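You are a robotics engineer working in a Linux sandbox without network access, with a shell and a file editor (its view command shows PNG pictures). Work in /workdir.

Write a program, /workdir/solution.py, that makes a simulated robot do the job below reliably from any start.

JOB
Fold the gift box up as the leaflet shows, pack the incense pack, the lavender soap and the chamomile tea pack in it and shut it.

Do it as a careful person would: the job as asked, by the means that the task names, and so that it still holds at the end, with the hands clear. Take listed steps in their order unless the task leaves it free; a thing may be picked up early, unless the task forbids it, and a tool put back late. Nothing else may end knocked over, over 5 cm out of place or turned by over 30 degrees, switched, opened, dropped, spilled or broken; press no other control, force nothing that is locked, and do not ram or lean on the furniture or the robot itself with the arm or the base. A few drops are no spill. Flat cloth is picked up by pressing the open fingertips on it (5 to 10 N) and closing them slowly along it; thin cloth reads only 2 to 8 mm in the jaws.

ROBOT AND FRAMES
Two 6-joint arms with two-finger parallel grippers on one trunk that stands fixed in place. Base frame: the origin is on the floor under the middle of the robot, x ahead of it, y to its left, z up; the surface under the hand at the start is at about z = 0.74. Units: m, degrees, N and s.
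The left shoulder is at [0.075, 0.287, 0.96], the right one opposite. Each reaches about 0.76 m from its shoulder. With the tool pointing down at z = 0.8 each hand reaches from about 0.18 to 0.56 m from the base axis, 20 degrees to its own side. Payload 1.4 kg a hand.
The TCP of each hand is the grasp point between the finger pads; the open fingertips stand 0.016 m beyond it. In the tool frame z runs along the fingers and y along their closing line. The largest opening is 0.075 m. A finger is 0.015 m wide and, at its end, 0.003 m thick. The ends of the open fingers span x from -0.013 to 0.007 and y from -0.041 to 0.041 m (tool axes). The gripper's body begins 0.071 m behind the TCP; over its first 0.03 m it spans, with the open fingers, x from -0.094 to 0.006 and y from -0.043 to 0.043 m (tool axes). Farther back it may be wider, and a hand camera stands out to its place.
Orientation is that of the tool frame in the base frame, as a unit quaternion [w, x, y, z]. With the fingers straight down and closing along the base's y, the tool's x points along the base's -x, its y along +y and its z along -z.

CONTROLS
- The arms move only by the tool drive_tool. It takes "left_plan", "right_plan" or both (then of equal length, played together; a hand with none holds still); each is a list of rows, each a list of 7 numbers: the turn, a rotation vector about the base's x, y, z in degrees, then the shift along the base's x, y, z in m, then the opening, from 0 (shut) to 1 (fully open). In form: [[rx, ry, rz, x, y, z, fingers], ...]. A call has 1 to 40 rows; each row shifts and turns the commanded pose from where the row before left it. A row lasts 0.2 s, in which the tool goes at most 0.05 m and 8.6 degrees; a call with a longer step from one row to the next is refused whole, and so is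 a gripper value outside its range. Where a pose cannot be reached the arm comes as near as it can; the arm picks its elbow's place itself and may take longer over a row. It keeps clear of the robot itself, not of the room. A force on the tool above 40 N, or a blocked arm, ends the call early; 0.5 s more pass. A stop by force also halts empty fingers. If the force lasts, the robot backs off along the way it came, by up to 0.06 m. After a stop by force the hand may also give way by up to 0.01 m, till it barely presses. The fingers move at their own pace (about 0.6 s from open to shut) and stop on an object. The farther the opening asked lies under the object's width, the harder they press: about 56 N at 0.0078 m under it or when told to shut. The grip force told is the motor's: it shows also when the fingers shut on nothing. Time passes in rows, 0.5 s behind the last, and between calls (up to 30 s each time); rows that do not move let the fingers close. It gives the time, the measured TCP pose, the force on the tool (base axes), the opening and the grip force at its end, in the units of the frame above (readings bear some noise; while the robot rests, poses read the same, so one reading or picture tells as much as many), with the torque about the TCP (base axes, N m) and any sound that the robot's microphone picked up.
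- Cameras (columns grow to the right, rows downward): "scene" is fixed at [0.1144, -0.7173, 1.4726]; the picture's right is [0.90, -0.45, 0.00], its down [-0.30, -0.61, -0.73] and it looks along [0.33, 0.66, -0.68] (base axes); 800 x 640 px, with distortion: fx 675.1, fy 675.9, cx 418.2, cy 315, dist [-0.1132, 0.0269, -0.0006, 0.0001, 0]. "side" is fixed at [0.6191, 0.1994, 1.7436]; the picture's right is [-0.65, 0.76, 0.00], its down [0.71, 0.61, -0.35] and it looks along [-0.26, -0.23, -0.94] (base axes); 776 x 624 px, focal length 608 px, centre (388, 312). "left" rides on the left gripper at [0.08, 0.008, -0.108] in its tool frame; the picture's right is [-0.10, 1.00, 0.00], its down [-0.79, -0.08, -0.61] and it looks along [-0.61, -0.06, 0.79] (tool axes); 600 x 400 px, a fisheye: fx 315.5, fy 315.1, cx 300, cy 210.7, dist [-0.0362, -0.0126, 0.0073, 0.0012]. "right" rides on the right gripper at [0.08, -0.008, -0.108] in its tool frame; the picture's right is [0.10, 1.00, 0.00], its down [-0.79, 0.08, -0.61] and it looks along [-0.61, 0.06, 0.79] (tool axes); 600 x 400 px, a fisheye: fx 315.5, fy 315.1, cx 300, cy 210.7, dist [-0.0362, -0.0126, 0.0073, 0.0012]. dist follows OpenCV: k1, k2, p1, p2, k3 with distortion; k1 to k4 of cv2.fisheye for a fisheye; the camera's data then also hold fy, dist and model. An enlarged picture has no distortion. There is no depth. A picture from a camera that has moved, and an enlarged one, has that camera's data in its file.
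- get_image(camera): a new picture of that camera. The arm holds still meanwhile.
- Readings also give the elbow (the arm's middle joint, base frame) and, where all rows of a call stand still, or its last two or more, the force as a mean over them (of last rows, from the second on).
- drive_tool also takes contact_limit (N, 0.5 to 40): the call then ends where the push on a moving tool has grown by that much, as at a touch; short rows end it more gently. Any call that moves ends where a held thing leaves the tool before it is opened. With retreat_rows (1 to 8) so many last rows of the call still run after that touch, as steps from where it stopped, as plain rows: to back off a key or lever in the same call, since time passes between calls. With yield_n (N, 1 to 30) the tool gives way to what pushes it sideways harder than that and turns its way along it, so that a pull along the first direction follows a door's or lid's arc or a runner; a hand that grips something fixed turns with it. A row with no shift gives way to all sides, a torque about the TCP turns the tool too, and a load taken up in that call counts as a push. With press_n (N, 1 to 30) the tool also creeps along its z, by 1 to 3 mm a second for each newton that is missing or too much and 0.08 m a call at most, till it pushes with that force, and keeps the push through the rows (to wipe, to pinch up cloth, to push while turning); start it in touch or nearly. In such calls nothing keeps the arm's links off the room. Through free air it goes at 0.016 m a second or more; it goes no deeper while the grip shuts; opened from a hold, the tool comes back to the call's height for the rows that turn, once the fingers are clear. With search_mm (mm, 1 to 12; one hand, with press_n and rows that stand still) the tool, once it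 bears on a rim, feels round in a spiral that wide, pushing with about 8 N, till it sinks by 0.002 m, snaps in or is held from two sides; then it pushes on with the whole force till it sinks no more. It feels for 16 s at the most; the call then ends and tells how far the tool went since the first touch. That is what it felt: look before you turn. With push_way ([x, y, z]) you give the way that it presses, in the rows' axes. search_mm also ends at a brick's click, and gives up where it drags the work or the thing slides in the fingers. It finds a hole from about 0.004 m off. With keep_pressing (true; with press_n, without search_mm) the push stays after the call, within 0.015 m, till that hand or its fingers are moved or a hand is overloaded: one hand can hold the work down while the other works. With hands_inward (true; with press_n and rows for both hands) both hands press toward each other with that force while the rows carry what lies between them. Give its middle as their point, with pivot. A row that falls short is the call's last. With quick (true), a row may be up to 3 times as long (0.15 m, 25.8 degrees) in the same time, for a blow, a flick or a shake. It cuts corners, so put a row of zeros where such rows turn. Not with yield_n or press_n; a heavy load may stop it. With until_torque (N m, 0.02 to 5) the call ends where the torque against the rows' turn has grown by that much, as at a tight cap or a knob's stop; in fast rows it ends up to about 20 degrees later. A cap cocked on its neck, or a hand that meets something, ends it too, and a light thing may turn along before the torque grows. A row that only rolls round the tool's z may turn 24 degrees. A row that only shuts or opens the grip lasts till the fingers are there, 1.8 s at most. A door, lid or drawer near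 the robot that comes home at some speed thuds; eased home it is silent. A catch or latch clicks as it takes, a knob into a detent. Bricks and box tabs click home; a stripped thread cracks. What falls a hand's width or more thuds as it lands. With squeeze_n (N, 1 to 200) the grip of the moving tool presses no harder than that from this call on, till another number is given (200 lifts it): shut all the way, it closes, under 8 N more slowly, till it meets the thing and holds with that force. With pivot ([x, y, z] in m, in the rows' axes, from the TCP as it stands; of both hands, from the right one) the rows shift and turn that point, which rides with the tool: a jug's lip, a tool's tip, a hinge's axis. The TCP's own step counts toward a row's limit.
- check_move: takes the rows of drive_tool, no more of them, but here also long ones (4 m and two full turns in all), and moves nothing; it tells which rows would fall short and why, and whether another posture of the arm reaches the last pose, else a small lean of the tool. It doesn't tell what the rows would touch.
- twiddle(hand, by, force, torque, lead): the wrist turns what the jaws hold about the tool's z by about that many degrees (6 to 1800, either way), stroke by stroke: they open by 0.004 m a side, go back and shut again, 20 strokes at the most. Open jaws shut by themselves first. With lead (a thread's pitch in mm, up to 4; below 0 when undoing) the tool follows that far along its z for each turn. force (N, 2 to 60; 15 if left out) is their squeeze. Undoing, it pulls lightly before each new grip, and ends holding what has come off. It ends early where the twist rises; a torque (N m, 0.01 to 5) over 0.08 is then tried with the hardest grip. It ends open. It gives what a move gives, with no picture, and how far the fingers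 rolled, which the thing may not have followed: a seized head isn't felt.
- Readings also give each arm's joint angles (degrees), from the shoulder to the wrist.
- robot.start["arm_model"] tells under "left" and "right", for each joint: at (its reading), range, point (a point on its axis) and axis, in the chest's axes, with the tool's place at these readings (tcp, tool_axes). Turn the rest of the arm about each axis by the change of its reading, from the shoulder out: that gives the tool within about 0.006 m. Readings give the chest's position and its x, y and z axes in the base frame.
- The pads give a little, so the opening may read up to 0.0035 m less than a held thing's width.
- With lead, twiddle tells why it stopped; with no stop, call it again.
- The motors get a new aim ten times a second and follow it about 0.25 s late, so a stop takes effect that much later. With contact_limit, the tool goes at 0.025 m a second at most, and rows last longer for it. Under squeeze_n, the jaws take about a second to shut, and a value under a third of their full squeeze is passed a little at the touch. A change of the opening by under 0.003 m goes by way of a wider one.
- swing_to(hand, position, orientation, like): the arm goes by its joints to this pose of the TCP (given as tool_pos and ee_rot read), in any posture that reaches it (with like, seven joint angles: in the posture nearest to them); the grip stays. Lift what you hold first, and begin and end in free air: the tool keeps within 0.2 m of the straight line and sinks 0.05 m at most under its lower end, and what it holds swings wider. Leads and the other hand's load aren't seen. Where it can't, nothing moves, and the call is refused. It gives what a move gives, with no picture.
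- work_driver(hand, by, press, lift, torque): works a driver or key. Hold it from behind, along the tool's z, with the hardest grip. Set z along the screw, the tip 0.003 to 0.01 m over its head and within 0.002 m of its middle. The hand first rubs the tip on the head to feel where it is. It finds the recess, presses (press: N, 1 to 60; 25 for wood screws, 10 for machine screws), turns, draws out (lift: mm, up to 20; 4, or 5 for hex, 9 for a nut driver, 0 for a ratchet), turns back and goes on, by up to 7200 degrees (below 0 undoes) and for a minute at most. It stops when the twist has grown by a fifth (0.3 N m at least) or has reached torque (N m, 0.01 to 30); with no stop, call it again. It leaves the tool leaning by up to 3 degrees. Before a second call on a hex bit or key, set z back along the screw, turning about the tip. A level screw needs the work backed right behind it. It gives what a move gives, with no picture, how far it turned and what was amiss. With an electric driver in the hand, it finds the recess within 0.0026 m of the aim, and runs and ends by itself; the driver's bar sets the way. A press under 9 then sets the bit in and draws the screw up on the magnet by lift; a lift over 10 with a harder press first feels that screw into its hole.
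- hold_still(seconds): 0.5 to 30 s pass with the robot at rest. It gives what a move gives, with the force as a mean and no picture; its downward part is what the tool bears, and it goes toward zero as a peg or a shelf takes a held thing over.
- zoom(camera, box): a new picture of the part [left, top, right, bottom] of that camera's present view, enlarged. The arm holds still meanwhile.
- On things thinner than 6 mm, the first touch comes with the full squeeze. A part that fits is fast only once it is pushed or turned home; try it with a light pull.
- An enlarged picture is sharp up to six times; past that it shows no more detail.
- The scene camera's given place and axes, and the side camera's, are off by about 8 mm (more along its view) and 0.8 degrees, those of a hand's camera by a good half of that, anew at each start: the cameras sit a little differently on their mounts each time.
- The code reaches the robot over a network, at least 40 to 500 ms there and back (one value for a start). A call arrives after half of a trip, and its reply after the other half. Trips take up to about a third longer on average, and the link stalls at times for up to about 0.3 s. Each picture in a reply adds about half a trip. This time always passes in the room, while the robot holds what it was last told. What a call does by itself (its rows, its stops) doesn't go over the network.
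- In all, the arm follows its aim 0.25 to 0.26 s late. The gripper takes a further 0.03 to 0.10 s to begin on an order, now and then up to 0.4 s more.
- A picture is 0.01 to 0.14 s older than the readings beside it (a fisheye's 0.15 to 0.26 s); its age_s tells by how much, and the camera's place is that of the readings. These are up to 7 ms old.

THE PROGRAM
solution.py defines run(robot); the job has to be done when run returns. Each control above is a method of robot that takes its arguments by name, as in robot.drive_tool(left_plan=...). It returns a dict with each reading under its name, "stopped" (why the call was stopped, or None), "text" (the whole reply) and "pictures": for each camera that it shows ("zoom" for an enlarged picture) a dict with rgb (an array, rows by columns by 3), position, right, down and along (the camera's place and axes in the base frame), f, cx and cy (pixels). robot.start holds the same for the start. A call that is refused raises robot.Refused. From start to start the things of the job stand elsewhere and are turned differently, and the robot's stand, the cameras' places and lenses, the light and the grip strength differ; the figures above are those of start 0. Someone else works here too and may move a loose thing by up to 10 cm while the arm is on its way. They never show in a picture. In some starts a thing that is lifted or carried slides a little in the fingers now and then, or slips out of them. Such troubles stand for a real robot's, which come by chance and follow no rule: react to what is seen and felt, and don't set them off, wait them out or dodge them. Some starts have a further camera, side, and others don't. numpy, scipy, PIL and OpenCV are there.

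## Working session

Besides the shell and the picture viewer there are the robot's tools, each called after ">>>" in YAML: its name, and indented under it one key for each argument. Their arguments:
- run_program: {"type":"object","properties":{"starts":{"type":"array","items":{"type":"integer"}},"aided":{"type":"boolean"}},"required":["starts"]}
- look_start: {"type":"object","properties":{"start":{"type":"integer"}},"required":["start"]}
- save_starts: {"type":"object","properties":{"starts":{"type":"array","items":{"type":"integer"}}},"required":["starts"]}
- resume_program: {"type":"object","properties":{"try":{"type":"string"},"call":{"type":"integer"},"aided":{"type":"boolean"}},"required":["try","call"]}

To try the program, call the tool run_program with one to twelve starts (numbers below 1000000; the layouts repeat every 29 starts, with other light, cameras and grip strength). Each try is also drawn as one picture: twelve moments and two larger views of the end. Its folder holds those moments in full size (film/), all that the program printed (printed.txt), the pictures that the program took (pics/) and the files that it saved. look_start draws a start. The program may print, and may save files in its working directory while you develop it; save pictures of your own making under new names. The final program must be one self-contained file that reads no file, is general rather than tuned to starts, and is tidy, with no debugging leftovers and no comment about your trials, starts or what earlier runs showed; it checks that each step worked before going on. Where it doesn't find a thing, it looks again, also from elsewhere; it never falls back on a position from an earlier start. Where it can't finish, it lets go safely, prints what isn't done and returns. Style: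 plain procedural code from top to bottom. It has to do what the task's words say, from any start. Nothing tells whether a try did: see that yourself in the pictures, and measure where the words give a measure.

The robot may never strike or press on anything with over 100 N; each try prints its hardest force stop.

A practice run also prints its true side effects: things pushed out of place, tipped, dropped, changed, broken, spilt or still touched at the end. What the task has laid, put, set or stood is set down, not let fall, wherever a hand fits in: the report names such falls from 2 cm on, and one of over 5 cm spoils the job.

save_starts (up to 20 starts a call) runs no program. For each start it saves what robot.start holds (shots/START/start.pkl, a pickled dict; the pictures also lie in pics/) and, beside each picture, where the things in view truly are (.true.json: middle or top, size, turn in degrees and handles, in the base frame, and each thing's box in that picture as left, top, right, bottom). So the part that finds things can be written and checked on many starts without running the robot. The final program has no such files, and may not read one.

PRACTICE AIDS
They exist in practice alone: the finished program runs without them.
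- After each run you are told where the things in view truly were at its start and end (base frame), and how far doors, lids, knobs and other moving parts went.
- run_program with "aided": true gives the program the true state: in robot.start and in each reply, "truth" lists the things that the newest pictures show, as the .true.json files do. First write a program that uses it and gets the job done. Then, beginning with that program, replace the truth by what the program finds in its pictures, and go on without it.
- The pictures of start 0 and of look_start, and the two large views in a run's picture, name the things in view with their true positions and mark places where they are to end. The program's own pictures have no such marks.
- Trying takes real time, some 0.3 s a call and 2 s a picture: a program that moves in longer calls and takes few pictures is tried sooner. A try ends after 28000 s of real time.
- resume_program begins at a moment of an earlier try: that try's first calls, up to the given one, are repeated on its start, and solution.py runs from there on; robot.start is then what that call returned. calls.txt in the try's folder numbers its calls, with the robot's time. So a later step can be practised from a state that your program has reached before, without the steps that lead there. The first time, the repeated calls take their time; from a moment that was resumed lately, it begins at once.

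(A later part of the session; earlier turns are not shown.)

```bash
cd /workdir && cat tools/ed.py; for r in 068 069 071 072; do for d in runs/${r}_start*; do echo -n "$(basename $d):$(grep -c ' seat ' $d/log.txt)/$(grep -c ' stroke ' $d/log.txt) "; done; echo; done; grep -n -A32 '== clear the lavender soap out of the way 0' runs/072_start46/log.txt | cut -c1-170 | head -70
```

```text
def sub(f,*pairs):
    p='/workdir/fin/'+f; s=open(p).read()
    for a,b in zip(pairs[::2],pairs[1::2]):
        if '…' in a:
            x,y=a.split('…'); assert s.count(x)==1,(s.count(x),x); i=s.index(x); j=s.index(y,i+len(x))+len(y); s=s[:i]+b+s[j:]
        else:
            assert s.count(a)==1,(s.count(a),a); s=s.replace(a,b)
    open(p,'w').write(s)
068_start14:0/1 068_start15:1/1 068_start16:0/1 068_start17:0/1 068_start18:0/1 068_start19:0/1 068_start2:0/1 068_start6:0/1 
069_start29:0/0 069_start30:0/0 069_start32:0/1 069_start33:0/1 069_start34:0/1 069_start36:0/1 069_start37:0/1 069_start38:1/1 069_start39:0/1 069_start40:0/1 069_start41:1/1 069_start42:0/1 
071_start121:0/0 071_start29:0/1 071_start30:0/1 071_start31:0/1 071_start35:0/1 071_start43:0/1 071_start45:0/1 071_start46:0/0 071_start48:0/1 071_start66:0/1 071_start71:0/1 071_start74:0/1 
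072_start46:0/0 072_start58:0/1 072_start59:0/1 072_start61:0/1 072_start62:0/1 072_start65:0/0 072_start67:2/1 072_start68:0/1 072_start69:0/1 072_start70:0/1 
38:217 == clear the lavender soap out of the way 0
39-224 item#30 near lavende q0.77 at 655,272,751,99 inbox 296,310,11 err 11,16,1,-4
40-224 !! FORCED this hand does not reach it
41-224 == clear the lavender soap out of the way 1
42-249 find_box [964, 965] est 437,-81,13 true 437,-92,13
43-249 item#34 survey incense q0.84 at 579,-404,750,-12 inbox 64,-347,10 err -1,-3,0,-1
44-249 item#34 survey lavende q0.81 at 638,264,750,98 inbox 276,289,10 err -6,8,0,-5
45-249 item#34 survey chamomi q0.82 at 477,308,750,-14 inbox 130,370,10 err 0,14,0,-2
46-263 look#35 r n178 b0.00 d 4,15,2 t -1,0,0 est 437,-81,13 true 437,-92,13
47-275 item#36 near lavende q0.75 at 656,270,749,99 inbox 296,307,9 err 12,14,-1,-4
48-279 item#37 near lavende q0.58 at 652,252,753,98 inbox 288,292,13 err 8,-4,3,-5
49-284 item#38 near lavende q0.73 at 657,256,750,99 inbox 294,294,10 err 13,0,0,-4
50-291   further l w74.7 tip 292,293,14 e 7,2,20 F 2,2,5 | 
51-291 lowered l w74.7 tip 292,293,14 e 7,2,20 F 2,2,5 | 
52-291 !! a finger landed on something
53-291 == clear the lavender soap out of the way 2
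54-315 find_box [1300, 1299] est 437,-91,13 true 437,-92,13
55-315 item#42 survey incense q0.80 at 580,-408,750,168 inbox 69,-340,10 err 0,-7,0,-1
56-315 item#42 survey lavende q0.87 at 645,251,750,98 inbox 279,288,10 err 1,-5,0,-5
57-315 item#42 survey chamomi q0.83 at 481,296,750,-14 inbox 129,368,10 err 4,2,0,-2
58-329 look#43 r n178 b0.00 d 1,4,2 t -1,0,0 est 437,-91,13 true 437,-92,13
59-342 item#44 near lavende q0.77 at 659,268,750,98 inbox 299,304,10 err 15,12,0,-5
60-346 item#45 near lavende q0.67 at 652,259,752,99 inbox 291,297,12 err 8,3,2,-4
61-352   further l w74.8 tip 291,297,11 e 7,5,19 F 4,1,4 | 
62-352 lowered l w74.8 tip 291,297,11 e 7,5,19 F 4,1,4 | 
63-356 jaws l w49.5 tip 297,296,10 e 13,4,18 F -2,1,4 | 
64-356 STOP stopped in row 12 (left hand): the held thing left the tool; the commanded 
65-363 !! it slipped out of the fingers
66-363 == clear the lavender soap out of the way 3
67-386 find_box [850, 850] est 435,-77,14 true 437,-92,13
68-386 item#49 survey incense q0.84 at 579,-402,750,168 inbox 63,-349,10 err -1,-1,0,-1
69-386 item#49 survey lavende q0.82 at 642,295,750,-42 inbox 289,312,10 err -3,9,0,-2
70-386 item#49 survey chamomi q0.64 at 477,312,750,164 inbox 133,368,10 err 0,18,0,-4
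```

```bash
cd /workdir && grep -n -A26 '== fold the near wing 0' runs/072_start70/log.txt | cut -c1-170; grep -n '==\|!!' runs/072_start46/log.txt | cut -c1-120
```

```text
237:1408 == fold the near wing 0
238-1416 look#122 l n127 b0.02 d 5,-7,1 t -1,-2,0 back47(17) lid15(16) wing-0(1) est 400,-125,15 true 400,-129,15
239-1423 !! FORCED the arm cannot follow its path
240-1423 == fold the near wing 1
241-1424 jaws l w18.0 tip -122,166,143 e 7,1,4 F 0,0,0 | lid16 back17 rear-88 rear+89
242-1426 jaws r w24.9 tip 2,-80,15 e 2,-2,-2 F -1,0,1 | inner97
243-1456 find_box [614, 606] est 399,-129,16 true 400,-129,16
244-1468 look#127 r n162 b0.00 d -1,4,1 t -1,0,0 est 399,-129,16 true 400,-129,16
245-1478 look#128 r n143 b0.00 d 1,-1,0 t -1,0,0 est 401,-132,16 true 400,-129,16
246-1486 jaws r w8.9 tip 3,-81,14 e 3,-2,-2 F 0,0,1 | back43
247-1492 look#129 l n171 b0.01 d 4,15,-3 t 0,1,2 back40(43) lid20(16) est 400,-125,15 true 401,-131,15
248-1504 look#130 l n162 b0.02 d 6,17,0 t -2,-2,2 back38(43) lid21(16) wing-6(-0) est 400,-125,15 true 401,-131,15
249-1512 jaws l w2.2 tip -109,178,134 e 9,1,4 F -1,1,0 | wing-6
250-1528 dwell l w2.8 tip -58,172,143 e 1,2,8 F -2,1,2 | lid18 flap-13 wing-141
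251-1533 jaws l w23.8 tip -80,159,147 e 8,5,3 F 0,0,1 | lid16 flap-1 wing-84
252-1534 == fold the far wing 0
253-1541 look#131 l n105 b0.04 d -24,5,-1 t 0,0,-2 back27(43) lid19(13) wing+0(0) est 385,-120,15 true 397,-125,16
254-1548 jaws l w1.6 tip 127,206,111 e 9,2,6 F 0,0,0 | lid10
255-1548 STOP stopped in row 10 (left hand): the held thing left the tool; the commanded 
256-1565 dwell l w0.1 tip 60,195,113 e 1,0,-1 F 2,-1,-1 | lid12
257-1565 !! the panel wing+ slid out of the fingers
258-1565 == fold the far wing 1
259-1567 jaws r w24.9 tip 15,-84,19 e 0,0,0 F 0,0,0 | 
260-1596 find_box [664, 654] est 395,-126,16 true 396,-126,16
261-1608 look#136 r n171 b0.00 d -2,1,-1 t 0,0,0 est 395,-126,16 true 396,-126,16
262-1618 look#137 r n186 b0.00 d -1,2,0 t -1,0,0 est 396,-126,16 true 396,-126,16
263-1626 jaws r w8.7 tip -1,-77,16 e -1,1,0 F 0,1,1 | back33
1:0 == find the blank 0
4:34 !! FORCED the box is not as it was thought to be
5:34 == find the blank 1
24:141 == clear the incense pack out of the way 0
31:174 !! FORCED the arm cannot follow its path
32:174 == clear the incense pack out of the way 1
38:217 == clear the lavender soap out of the way 0
40:224 !! FORCED this hand does not reach it
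41:224 == clear the lavender soap out of the way 1
52:291 !! a finger landed on something
53:291 == clear the lavender soap out of the way 2
65:363 !! it slipped out of the fingers
66:363 == clear the lavender soap out of the way 3
72:405 == clear the chamomile tea pack out of the way 0
78:427 !! FORCED the arm cannot follow its path
79:427 == clear the chamomile tea pack out of the way 1
93:505 == fold the far side up 0
120:607 !! FORCED the arm cannot follow its path
121:607 == fold the far side up 1
147:778 == fold the near side up 0
163:858 == fold the ears in 0
180:976 !! FORCED the arm cannot follow its path
181:976 == fold the ears in 1
204:1088 !! the fingers missed the panel rear+
205:1088 == fold the ears in 2
216:1184 == fold and lock the front wall 0
226:1263 !! FORCED the arm cannot follow its path
227:1263 == fold and lock the front wall 1
248:1376 !! the arm cannot follow its path
249:1376 == fold and lock the front wall 2
277:1514 !! the inner wall did not come down
278:1514 == fold and lock the front wall 3
297:1628 !! the inner wall did not come down
298:1628 == let go 0
```

```bash
cd /workdir && cat tools/V; tools/V 072_start46 37 38 44 45; cp v/a.jpg v/b.jpg; tools/V 072_start70 129 130 131 122; sed -n 263,300p runs/072_start70/log.txt | cut -c1-170
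```

```text
#!/usr/bin/env python3
# tools/V RUN idx... : overlay sheet of logged views -> v/a.jpg
exec(open('/workdir/tools/off.py').read())
ims=[]
for a in sys.argv[1:]:
    if '_' in a: L=load(a)
    else: ims.append(overlay(L[int(a)]))
sheet(ims,2 if len(ims)<5 else 3)
1626 jaws r w8.7 tip -1,-77,16 e -1,1,0 F 0,1,1 | back33
1633 look#138 l n180 b0.02 d -1,8,-1 t 1,0,3 back32(33) lid13(12) est 385,-120,15 true 386,-124,15
1643 look#139 l n137 b0.02 d 0,7,0 t -1,1,2 back31(33) lid12(12) wing+17(-1) est 385,-120,15 true 386,-124,15
1651 jaws l w2.0 tip 118,199,112 e 1,-1,1 F 0,0,1 | lid10 wing+15 top84
1667 dwell l w2.1 tip 54,196,111 e -4,-2,-2 F 0,0,1 | lid15 flap-19 wing+153
1672 jaws l w24.3 tip 88,183,128 e 0,-2,1 F -1,0,0 | lid13 flap-8 wing+88
1673 == fold the flap 0
1680 look#140 l n44 b0.08 d 2,-1,-1 t 1,0,1 back32(33) lid10(13) flap-0(-8) est 372,-115,0 true 373,-119,0
1686 jaws l w2.2 tip 2,249,146 e 2,0,2 F 0,2,1 | flap-3
1702 dwell l w1.8 tip 3,245,91 e 3,-3,1 F -1,1,1 | flap121
1706 jaws l w23.8 tip 2,232,139 e 2,0,-1 F 0,-1,-2 | flap71
1708 !! FORCED the arm cannot follow its path
1708 == fold the flap 1
1710 jaws l w39.8 tip -30,209,173 e 2,1,-1 F 0,0,0 | 
1711 jaws r w24.8 tip -1,-78,16 e 0,0,0 F 1,0,1 | 
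1738 find_box [654, 706] est 371,-117,1 true 373,-118,0
1749 look#145 r n156 b0.00 d 0,-2,-1 t 0,0,1 est 371,-117,1 true 373,-118,0
1759 look#146 r n179 b0.01 d -1,0,-1 t 0,0,0 est 371,-116,0 true 373,-118,0
1767 jaws r w8.4 tip -1,-77,15 e -1,1,-1 F 0,0,0 | back27
1773 look#147 l n162 b0.14 d 2,8,-1 t 0,1,2 back26(27) lid15(13) est 372,-115,0 true 372,-118,1
1782 look#148 l n75 b0.00 d 0,4,0 t 1,1,3 back26(27) lid15(14) flap59(71) est 372,-115,0 true 372,-118,1
1792 jaws l w2.4 tip 2,236,143 e 2,0,0 F 0,-2,0 | flap59
1805 dwell l w2.0 tip 2,245,87 e 2,-3,-3 F -1,2,1 | flap122
1810 jaws l w24.1 tip 3,232,139 e 3,0,-2 F 1,0,-1 | flap72
1815 == set the box down for packing 0
1820 jaws r w14.1 tip 0,-78,16 e 0,0,0 F 0,1,1 | 
1821 jaws r w30.1 tip -1,-78,16 e -1,0,0 F -1,0,0 | 
1829 look#149 r n146 b0.00 d -2,2,-2 t 0,0,0 est 372,-30,12 true 376,-35,12
1832 look#150 r n161 b0.00 d 0,-1,-1 t 0,0,0 back25(26) est 375,-31,12 true 376,-35,12
1838 == pack the incense pack 0
1844 item#151 near incense q0.71 at 496,-437,750,-19 inbox 37,-422,10 err -3,-5,0,0
1848 item#152 near incense q0.62 at 498,-436,750,-19 inbox 39,-421,10 err -1,-4,0,0
1851 !! FORCED the arm cannot follow its path
1851 == pack the incense pack 1
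1875 find_box [734, 699] est 376,-33,11 true 376,-35,12
1875 item#156 survey incense q0.86 at 496,-436,750,162 inbox 43,-418,10 err -3,-4,0,1
1875 item#156 survey lavende q0.90 at 343,378,750,198 inbox 44,410,10 err 3,10,0,0
1875 item#156 survey chamomi q0.81 at 528,317,750,2 inbox 214,316,10 err 3,8,0,-1
```

View /workdir/v/b.jpg

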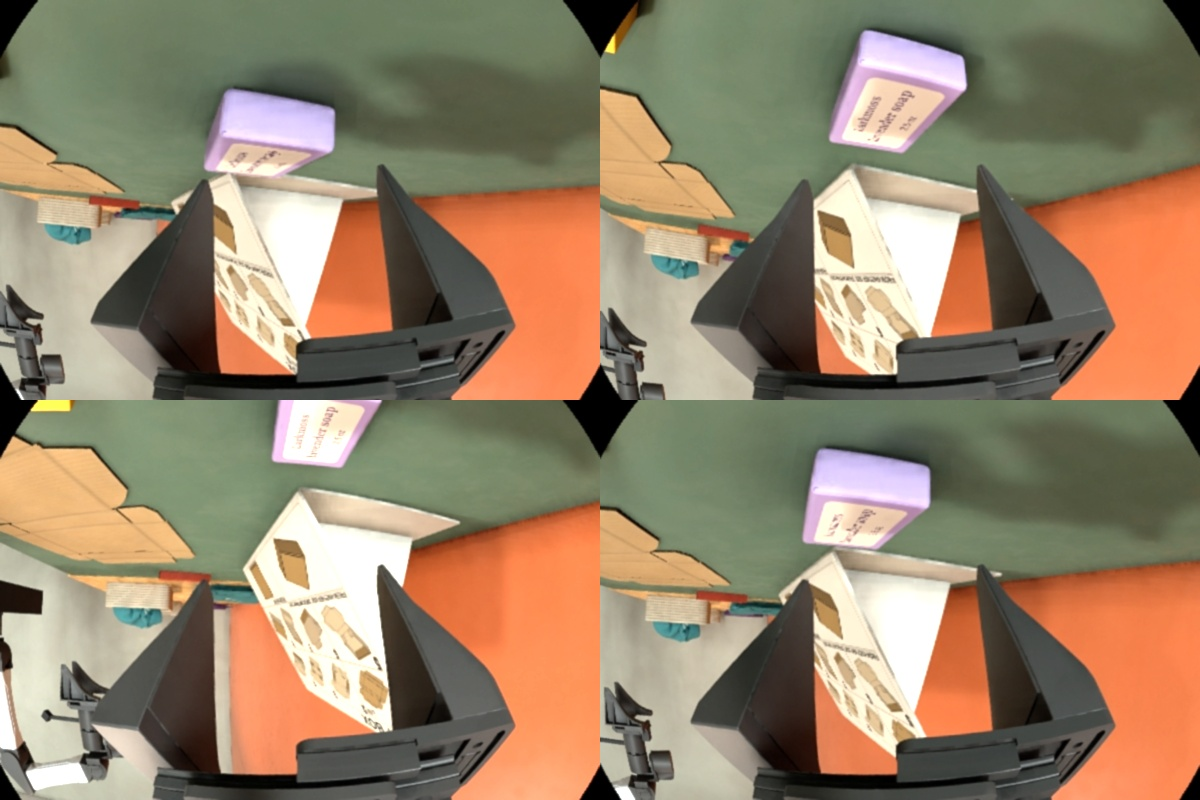

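View /workdir/v/a.jpg

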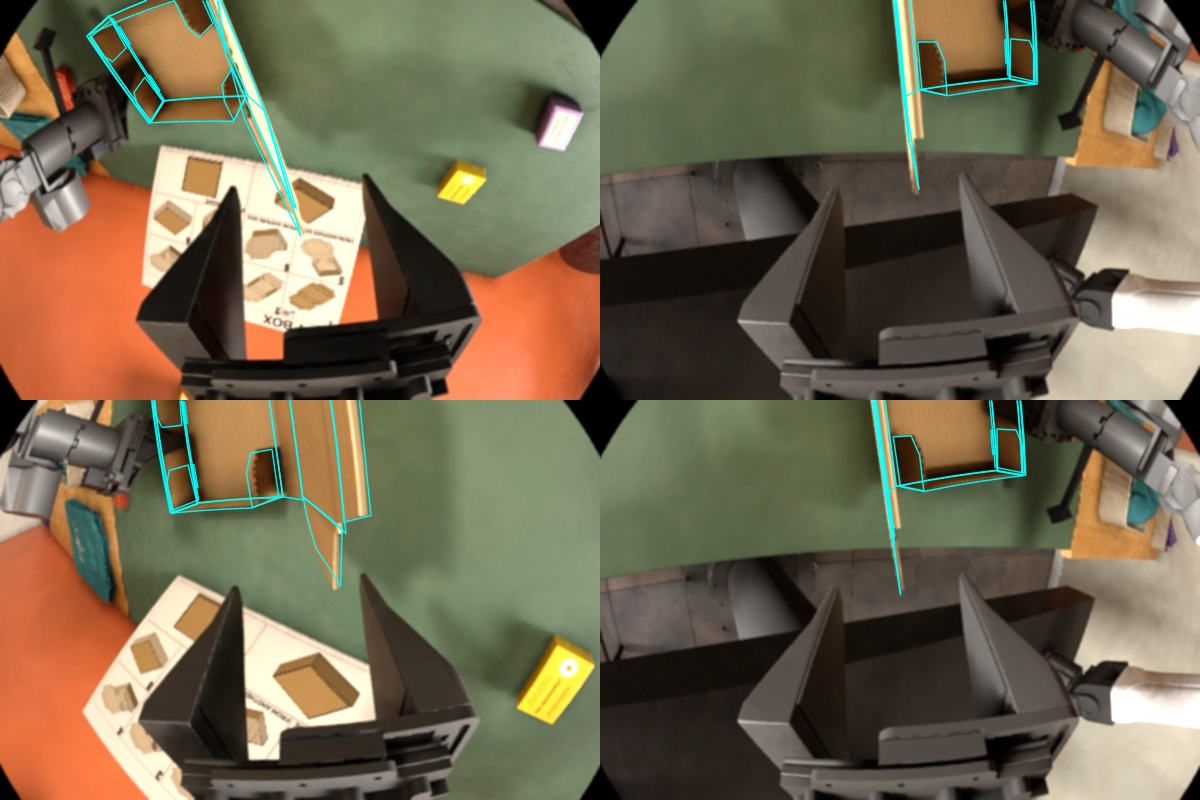

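```bash
cd /workdir && for t in 'near wing' 'far wing' 'the flap'; do echo "== $t"; for d in runs/068_start* runs/069_start* runs/071_start* runs/072_start*; do grep -A6 "== fold.* $t 0\|== fold $t 0" $d/log.txt | grep -m1 'jaws l' | cut -d' ' -f4-8 | tr '\n' ';'; done; echo; done; echo; echo ears; for d in runs/069_start* runs/071_start*; do sed -n '/== fold the ears in 0/,/== fold and lock/p' $d/log.txt | grep 'jaws . w[0-9]\.' | cut -d' ' -f4,8 | tr '\n' ';'; echo; done
```

```text
== near wing
w2.0 tip -117,180,130 e 1,2,0;w1.6 tip -121,165,139 e -3,-1,1;w1.9 tip -120,179,131 e -2,2,-1;w2.0 tip -121,166,139 e -3,-1,1;w2.0 tip -116,169,138 e 2,-1,2;w2.0 tip -115,181,126 e 3,1,-3;w2.2 tip -118,178,132 e 0,2,0;w2.2 tip -117,180,131 e 1,2,2;w1.9 tip -117,180,131 e 1,1,1;w2.0 tip -121,166,138 e -2,-2,1;w2.0 tip -114,179,130 e 4,2,-1;w2.0 tip -118,174,133 e 0,2,-2;w2.0 tip -119,170,139 e -1,1,2;w2.0 tip -119,176,130 e -1,-1,-1;w2.0 tip -117,173,136 e 1,1,1;w2.1 tip -119,179,131 e -1,2,0;w2.0 tip -114,178,132 e 4,1,1;w1.8 tip -117,179,130 e 1,1,0;w2.0 tip -117,178,131 e 1,2,0;w1.7 tip -122,167,138 e -4,-1,1;w2.1 tip -118,175,135 e 0,2,0;w1.9 tip -118,175,134 e 0,1,0;w2.1 tip -117,175,133 e 1,1,0;w1.8 tip -117,183,126 e 1,2,-2;w2.2 tip -117,159,144 e 1,-2,2;w2.0 tip -117,178,134 e 1,2,2;w2.1 tip -122,163,144 e -4,-1,4;w1.9 tip -116,178,131 e 2,0,1;w2.3 tip -117,177,131 e 1,1,-1;w2.1 tip -118,172,138 e 0,2,2;w2.1 tip -115,178,133 e 3,0,3;w2.2 tip -119,165,140 e -1,0,1;w2.0 tip -117,162,143 e 1,3,0;w18.0 tip -122,166,143 e 7,1,4;
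== far wing
w1.8 tip 119,203,111 e 1,1,1;w2.4 tip 116,192,121 e -2,2,1;w2.2 tip 117,203,113 e -1,5,0;w2.3 tip 114,188,125 e -4,2,1;w1.9 tip 120,192,120 e 2,0,1;w1.9 tip 121,205,106 e 3,2,-1;w2.3 tip 120,198,118 e 2,3,2;w2.1 tip 120,199,117 e 2,3,2;w2.2 tip 120,202,110 e 2,1,0;w1.8 tip 116,197,116 e -2,2,0;w1.7 tip 124,197,116 e 6,-1,2;w2.1 tip 117,200,112 e -1,2,-1;w1.9 tip 122,179,131 e 3,0,2;w2.0 tip 119,202,112 e 1,4,-1;w2.1 tip 119,196,117 e 1,2,1;w2.0 tip 116,205,110 e -2,5,-1;w1.9 tip 122,199,117 e 4,3,1;w1.9 tip 119,198,114 e 1,1,0;w1.9 tip 120,196,117 e 2,1,1;w2.0 tip 115,195,119 e -3,3,0;w2.0 tip 118,196,120 e -1,5,1;w1.9 tip 119,195,115 e 1,1,-2;w2.2 tip 118,201,114 e 0,2,2;w1.7 tip 120,203,112 e 2,1,2;w1.9 tip 120,186,127 e 2,1,1;w2.1 tip 121,195,120 e 3,2,2;w2.1 tip 114,193,122 e -4,5,0;w1.8 tip 121,197,113 e 2,-1,0;w1.8 tip 120,196,118 e 2,1,1;w1.9 tip 120,211,112 e 2,8,3;w2.1 tip 121,198,116 e 3,3,1;w1.9 tip 120,203,111 e 2,2,1;w1.9 tip 119,200,115 e 1,3,1;w2.0 tip 120,197,114 e 2,2,-1;w40.1 tip -85,118,209 e 1,4,-4;w1.6 tip 127,206,111 e 9,2,6;
== the flap
w1.9 tip -2,247,149 e -2,2,1;w1.9 tip -5,235,156 e -5,1,-3;w2.0 tip -2,242,153 e -2,4,-2;w1.9 tip -6,232,161 e -6,1,-1;w2.2 tip 0,229,165 e 0,1,1;w1.6 tip 1,248,144 e 1,3,-4;w2.2 tip 0,231,164 e 0,1,1;w1.9 tip 1,238,158 e 1,1,0;w2.2 tip 3,244,149 e 3,-1,1;w1.8 tip -3,235,158 e -3,1,0;w1.7 tip 4,240,155 e 4,2,0;w2.0 tip -4,242,154 e -4,3,0;w2.2 tip 2,225,165 e 2,0,-2;w2.0 tip -2,244,151 e -2,3,-2;w1.9 tip 0,234,158 e 0,-1,0;w2.4 tip -3,246,150 e -3,4,-1;w2.2 tip 2,240,155 e 2,1,1;w2.0 tip -1,247,147 e -1,1,-1;w1.9 tip 0,236,159 e 0,1,0;w2.0 tip -5,228,163 e -5,0,-2;w2.4 tip -2,232,165 e -2,3,1;w2.0 tip 1,228,162 e 1,-2,-1;w1.9 tip -1,247,148 e -1,1,1;w2.3 tip -1,248,146 e -1,2,1;w1.9 tip 0,221,171 e 0,1,-1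;w1.9 tip 1,233,163 e 1,-1,2;w2.3 tip -6,231,164 e -6,2,0;w2.1 tip -1,233,160 e -1,-3,2;w2.1 tip 0,232,160 e 0,0,-1;w39.7 tip 52,238,179 e 0,9,0;w2.0 tip 2,235,159 e 2,1,-1;w2.3 tip 2,246,148 e 2,2,0;w2.2 tip -1,242,151 e -1,3,-3;w2.2 tip -1,243,149 e -1,1,-2;w2.3 tip -10,246,151 e -9,2,3;w2.2 tip 2,249,146 e 2,0,2;

ears


w2.1 2,2,3;w2.1 4,2,0;w2.2 0,2,2;w2.0 -3,0,4;
w2.3 1,0,4;w2.2 1,2,1;w2.0 1,1,2;w1.9 -3,0,0;
w2.0 -3,0,-1;w1.9 1,2,-3;w2.0 -2,2,-2;w1.8 3,0,-2;
w2.0 1,2,2;w1.7 4,1,-1;w2.3 2,0,-1;w2.0 -1,3,0;
w2.2 -1,2,4;w1.9 2,5,3;w2.0 0,4,3;w2.2 -2,1,-2;
w2.1 2,2,1;w1.7 4,3,0;w2.1 1,3,2;w2.2 -1,2,-1;
w2.1 1,2,6;w2.0 5,4,5;w1.8 2,2,4;w1.9 3,1,0;
w1.7 1,0,3;w2.3 4,1,1;w2.1 1,2,2;w2.0 0,1,0;
w2.1 0,-3,3;w2.0 1,1,3;w2.4 -1,0,2;w2.1 4,0,2;
w2.1 2,1,2;w2.4 2,2,0;w2.0 1,3,3;w1.7 -3,1,2;
w2.1 1,1,3;w2.0 3,1,1;w2.1 1,1,2;w2.2 -1,2,-2;
w2.1 2,-1,2;w2.1 3,0,1;w2.2 3,-1,1;w2.0 -3,1,1;
w2.2 3,1,3;w1.9 3,3,-1;w2.1 1,4,0;w2.1 -2,2,1;
w1.9 -1,2,3;w2.1 2,3,4;w2.1 1,2,3;w2.1 -1,3,1;
w2.0 -1,1,2;w1.8 3,3,2;w1.9 0,4,1;w2.1 -3,1,-1;
w2.1 -1,1,2;w2.0 2,3,1;w2.0 0,1,2;w2.0 -2,1,1;
w2.0 3,0,0;w2.1 4,0,-1;w1.9 2,0,-3;w2.0 -3,3,-3;

w2.2 -2,1,5;w2.0 0,1,2;w1.9 -1,1,1;w2.0 -2,0,0;
w2.1 0,1,2;w2.0 4,2,0;w1.9 2,0,-2;w2.0 -2,1,2;
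w2.1 2,0,4;w2.0 3,2,1;w2.1 1,1,1;w2.3 -3,2,2;
w2.2 -1,0,3;w2.0 1,1,3;w2.0 -1,1,2;w2.4 0,2,0;
```

```bash
cd /workdir && for d in 068_start15 069_start38 069_start41 071_start45; do echo "--- $d"; sed -n '/ low r/,/== raise/p' runs/$d/log.txt | cut -c1-150; done; echo --- 67; sed -n '/== fold and lock the front wall 0/,/== fold and lock the front wall 2/p' runs/072_start67/log.txt | cut -c1-150
```

```text
--- 068_start15
636 low r w29.9 tip 4,-71,4 e 4,5,10 F 0,0,5 | side-90 ear-92 front90 top98 inner56 side+90 ear+92
644 jaws r w8.5 tip 3,-77,5 e 2,1,2 F -1,0,0 | ear-90 top68 inner112 ear+90
646 jaws r w12.5 tip 2,-77,5 e 2,1,2 F -1,0,2 | top70 inner106
649 jaws r w8.2 tip -3,-79,13 e -3,0,-2 F 0,0,0 | top77 inner104
650 jaws r w9.2 tip -3,-79,13 e -3,0,-2 F 0,0,0 | 
653 stroke r w9.2 tip -1,-78,5 e -1,0,17 F -4,0,10 | 
654 jaws r w9.4 tip -1,-78,5 e -1,0,17 F -3,-1,11 | top79 inner102
656 jaws r w13.1 tip -1,-80,5 e -1,-2,17 F -3,-2,10 | inner100
662 look#59 r n60 b0.02 d 7,-1,-5 t -1,-1,1 est 373,-106,10 true 376,-117,9
665 >> heard: click, click
667 seat r w0.1 tip 1,-76,50 e -1,1,11 F -1,0,7 | top81 inner98
671 == raise the back wall 0
--- 069_start38
624 low r w28.3 tip 10,-74,7 e 10,2,13 F 2,0,5 | side-90 ear-90 front89 top97 inner59 side+90 ear+90
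632 jaws r w8.4 tip 10,-77,9 e 10,2,6 F -1,-1,3 | top67 inner113
635 jaws r w13.0 tip 9,-76,8 e 9,2,5 F 1,0,4 | top70 inner105
638 jaws r w8.3 tip 1,-77,12 e 1,1,-3 F -1,0,0 | inner111
639 jaws r w9.1 tip 1,-77,12 e 1,1,-3 F 1,1,0 | 
642 stroke r w9.1 tip 4,-77,9 e 4,1,23 F -3,-1,12 | 
644 jaws r w9.1 tip 4,-77,9 e 4,1,23 F -3,-1,11 | top72 inner108
645 jaws r w13.1 tip 5,-77,8 e 5,1,23 F -2,0,12 | top74 inner105
652 look#54 r n66 b0.02 d 5,-4,-4 t -1,0,0 est 390,-107,12 true 393,-109,12
654 >> heard: click, click
656 seat r w0.0 tip 3,-77,52 e 4,1,11 F 1,0,5 | top81 inner98
659 == raise the back wall 0
--- 069_start41
809 low r w30.6 tip 8,-68,3 e 7,8,9 F -1,1,4 | side-90 ear-90 front88 top97 inner56 ear+90
818 jaws r w8.7 tip 5,-78,6 e 4,0,3 F 0,0,0 | side-88 top69 inner111
819 jaws r w14.2 tip 4,-79,5 e 4,-1,2 F 0,0,1 | top71 inner102
827 jaws r w8.7 tip 0,-80,12 e 0,-2,-3 F 0,0,-1 | inner108
829 jaws r w8.7 tip 0,-80,12 e 0,-2,-3 F 1,0,-2 | 
832 stroke r w8.9 tip 1,-80,4 e 1,-1,20 F -3,0,12 | front90 top74
834 jaws r w8.9 tip 1,-80,4 e 1,-1,20 F -4,0,12 | 
836 jaws r w12.6 tip 0,-80,6 e 0,-2,22 F 0,-1,0 | inner104
843 look#67 r n63 b0.02 d 6,2,-5 t -2,0,0 est 391,-88,15 true 393,-103,15
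845 >> heard: click, click
847 seat r w0.2 tip 1,-75,48 e 1,-1,7 F 1,-1,5 | top81 inner98
851 == raise the back wall 0
--- 071_start45
728 low r w27.8 tip 11,-68,3 e 11,8,8 F 0,1,8 | front90 side-90 top97 ear-90 inner59 ear+90
738 jaws r w8.3 tip 10,-75,5 e 10,3,2 F -1,0,3 | top71 inner109
739 jaws r w13.8 tip 9,-77,5 e 8,1,2 F 0,0,1 | 
743 jaws r w8.4 tip 2,-77,9 e 2,1,-6 F 1,0,-1 | 
745 jaws r w9.2 tip 2,-77,9 e 2,1,-6 F 1,0,0 | 
745 >> heard: click, click
748 stroke r w9.3 tip 2,-77,6 e 2,1,20 F -4,0,14 | top80 inner100
748 STOP stopped in row 2 (right hand): the force on the tool passed its limit at 40
751 jaws r w9.5 tip 3,-77,4 e 3,1,18 F 2,1,13 | 
753 jaws r w13.2 tip 3,-79,4 e 3,-1,18 F -1,0,12 | 
758 == raise the back wall 0
--- 67
1144 == fold and lock the front wall 0
1149 look#90 r n155 b0.00 d -12,-15,3 t -2,-4,-3 front-2(-0) top0(-0) est 379,-101,11 true 391,-95,15
1158 look#91 r n63 b0.02 d -1,4,-1 t 1,0,-1 side+86(89) side-86(88) est 392,-94,13 true 391,-95,15
1164 jaws r w1.8 tip 95,-41,23 e 2,0,-1 F 1,0,0 | 
1181 jaws r w39.9 tip 95,-42,26 e 3,0,2 F -1,-1,0 | front23
1189 look#92 r n153 b0.00 d -1,-2,3 t -2,0,0 front23(23) top0(1) est 393,-99,14 true 395,-96,15
1199 bear -0 l w0.1 tip 4,17,5 e 4,-8,22 F -1,2,6 | 
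1199 bear -0 l w0.1 tip 4,17,5 e 4,-8,22 F -1,2,6 | 
1201 look#93 r n140 b0.00 d -4,9,1 t 0,0,0 est 395,-97,14 true 402,-104,15
1222 low r w30.9 tip 10,-74,4 e 10,2,10 F -2,1,4 | ear-90 front88 side-90 top97 inner55 ear+90
1232 jaws r w8.6 tip 7,-75,5 e 7,3,2 F 0,-1,2 | front90 top67 inner113
1234 jaws r w12.7 tip 7,-75,5 e 7,3,2 F -1,0,1 | top70 inner105
1238 jaws r w8.6 tip 1,-77,10 e 1,1,-5 F -1,1,0 | inner110
1240 !! FORCED the arm cannot follow its path
1240 == fold and lock the front wall 1
1241 jaws r w24.9 tip 5,-86,10 e 2,1,-3 F 0,1,-1 | front88 inner92
1249 >> heard: thud
1273 find_box [787, 791] est 379,-181,15 true 379,-166,14
1284 look#98 r n125 b0.00 d 2,-16,1 t 0,0,1 est 379,-181,15 true 379,-166,14
1295 look#99 r n156 b0.00 d -4,-1,2 t -2,0,0 front52(50) top60(55) est 376,-167,14 true 379,-166,14
1308 bear -1 l w0.0 tip 4,15,6 e 4,-10,27 F -1,4,6 | front50 side-89 top55 inner63
1308 bear -1 l w0.0 tip 4,15,6 e 4,-10,27 F -1,4,6 | 
1310 look#100 r n144 b0.01 d -3,9,1 t 0,0,0 est 380,-166,13 true 385,-175,14
1330 low r w30.0 tip 7,-96,10 e 7,-18,17 F -1,-3,10 | front-0 top96 inner89
1340 jaws r w0.1 tip 9,-90,11 e 9,-11,8 F 0,-1,3 | 
1340 !! the inner wall did not come down
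1340 == fold and lock the front wall 2
```

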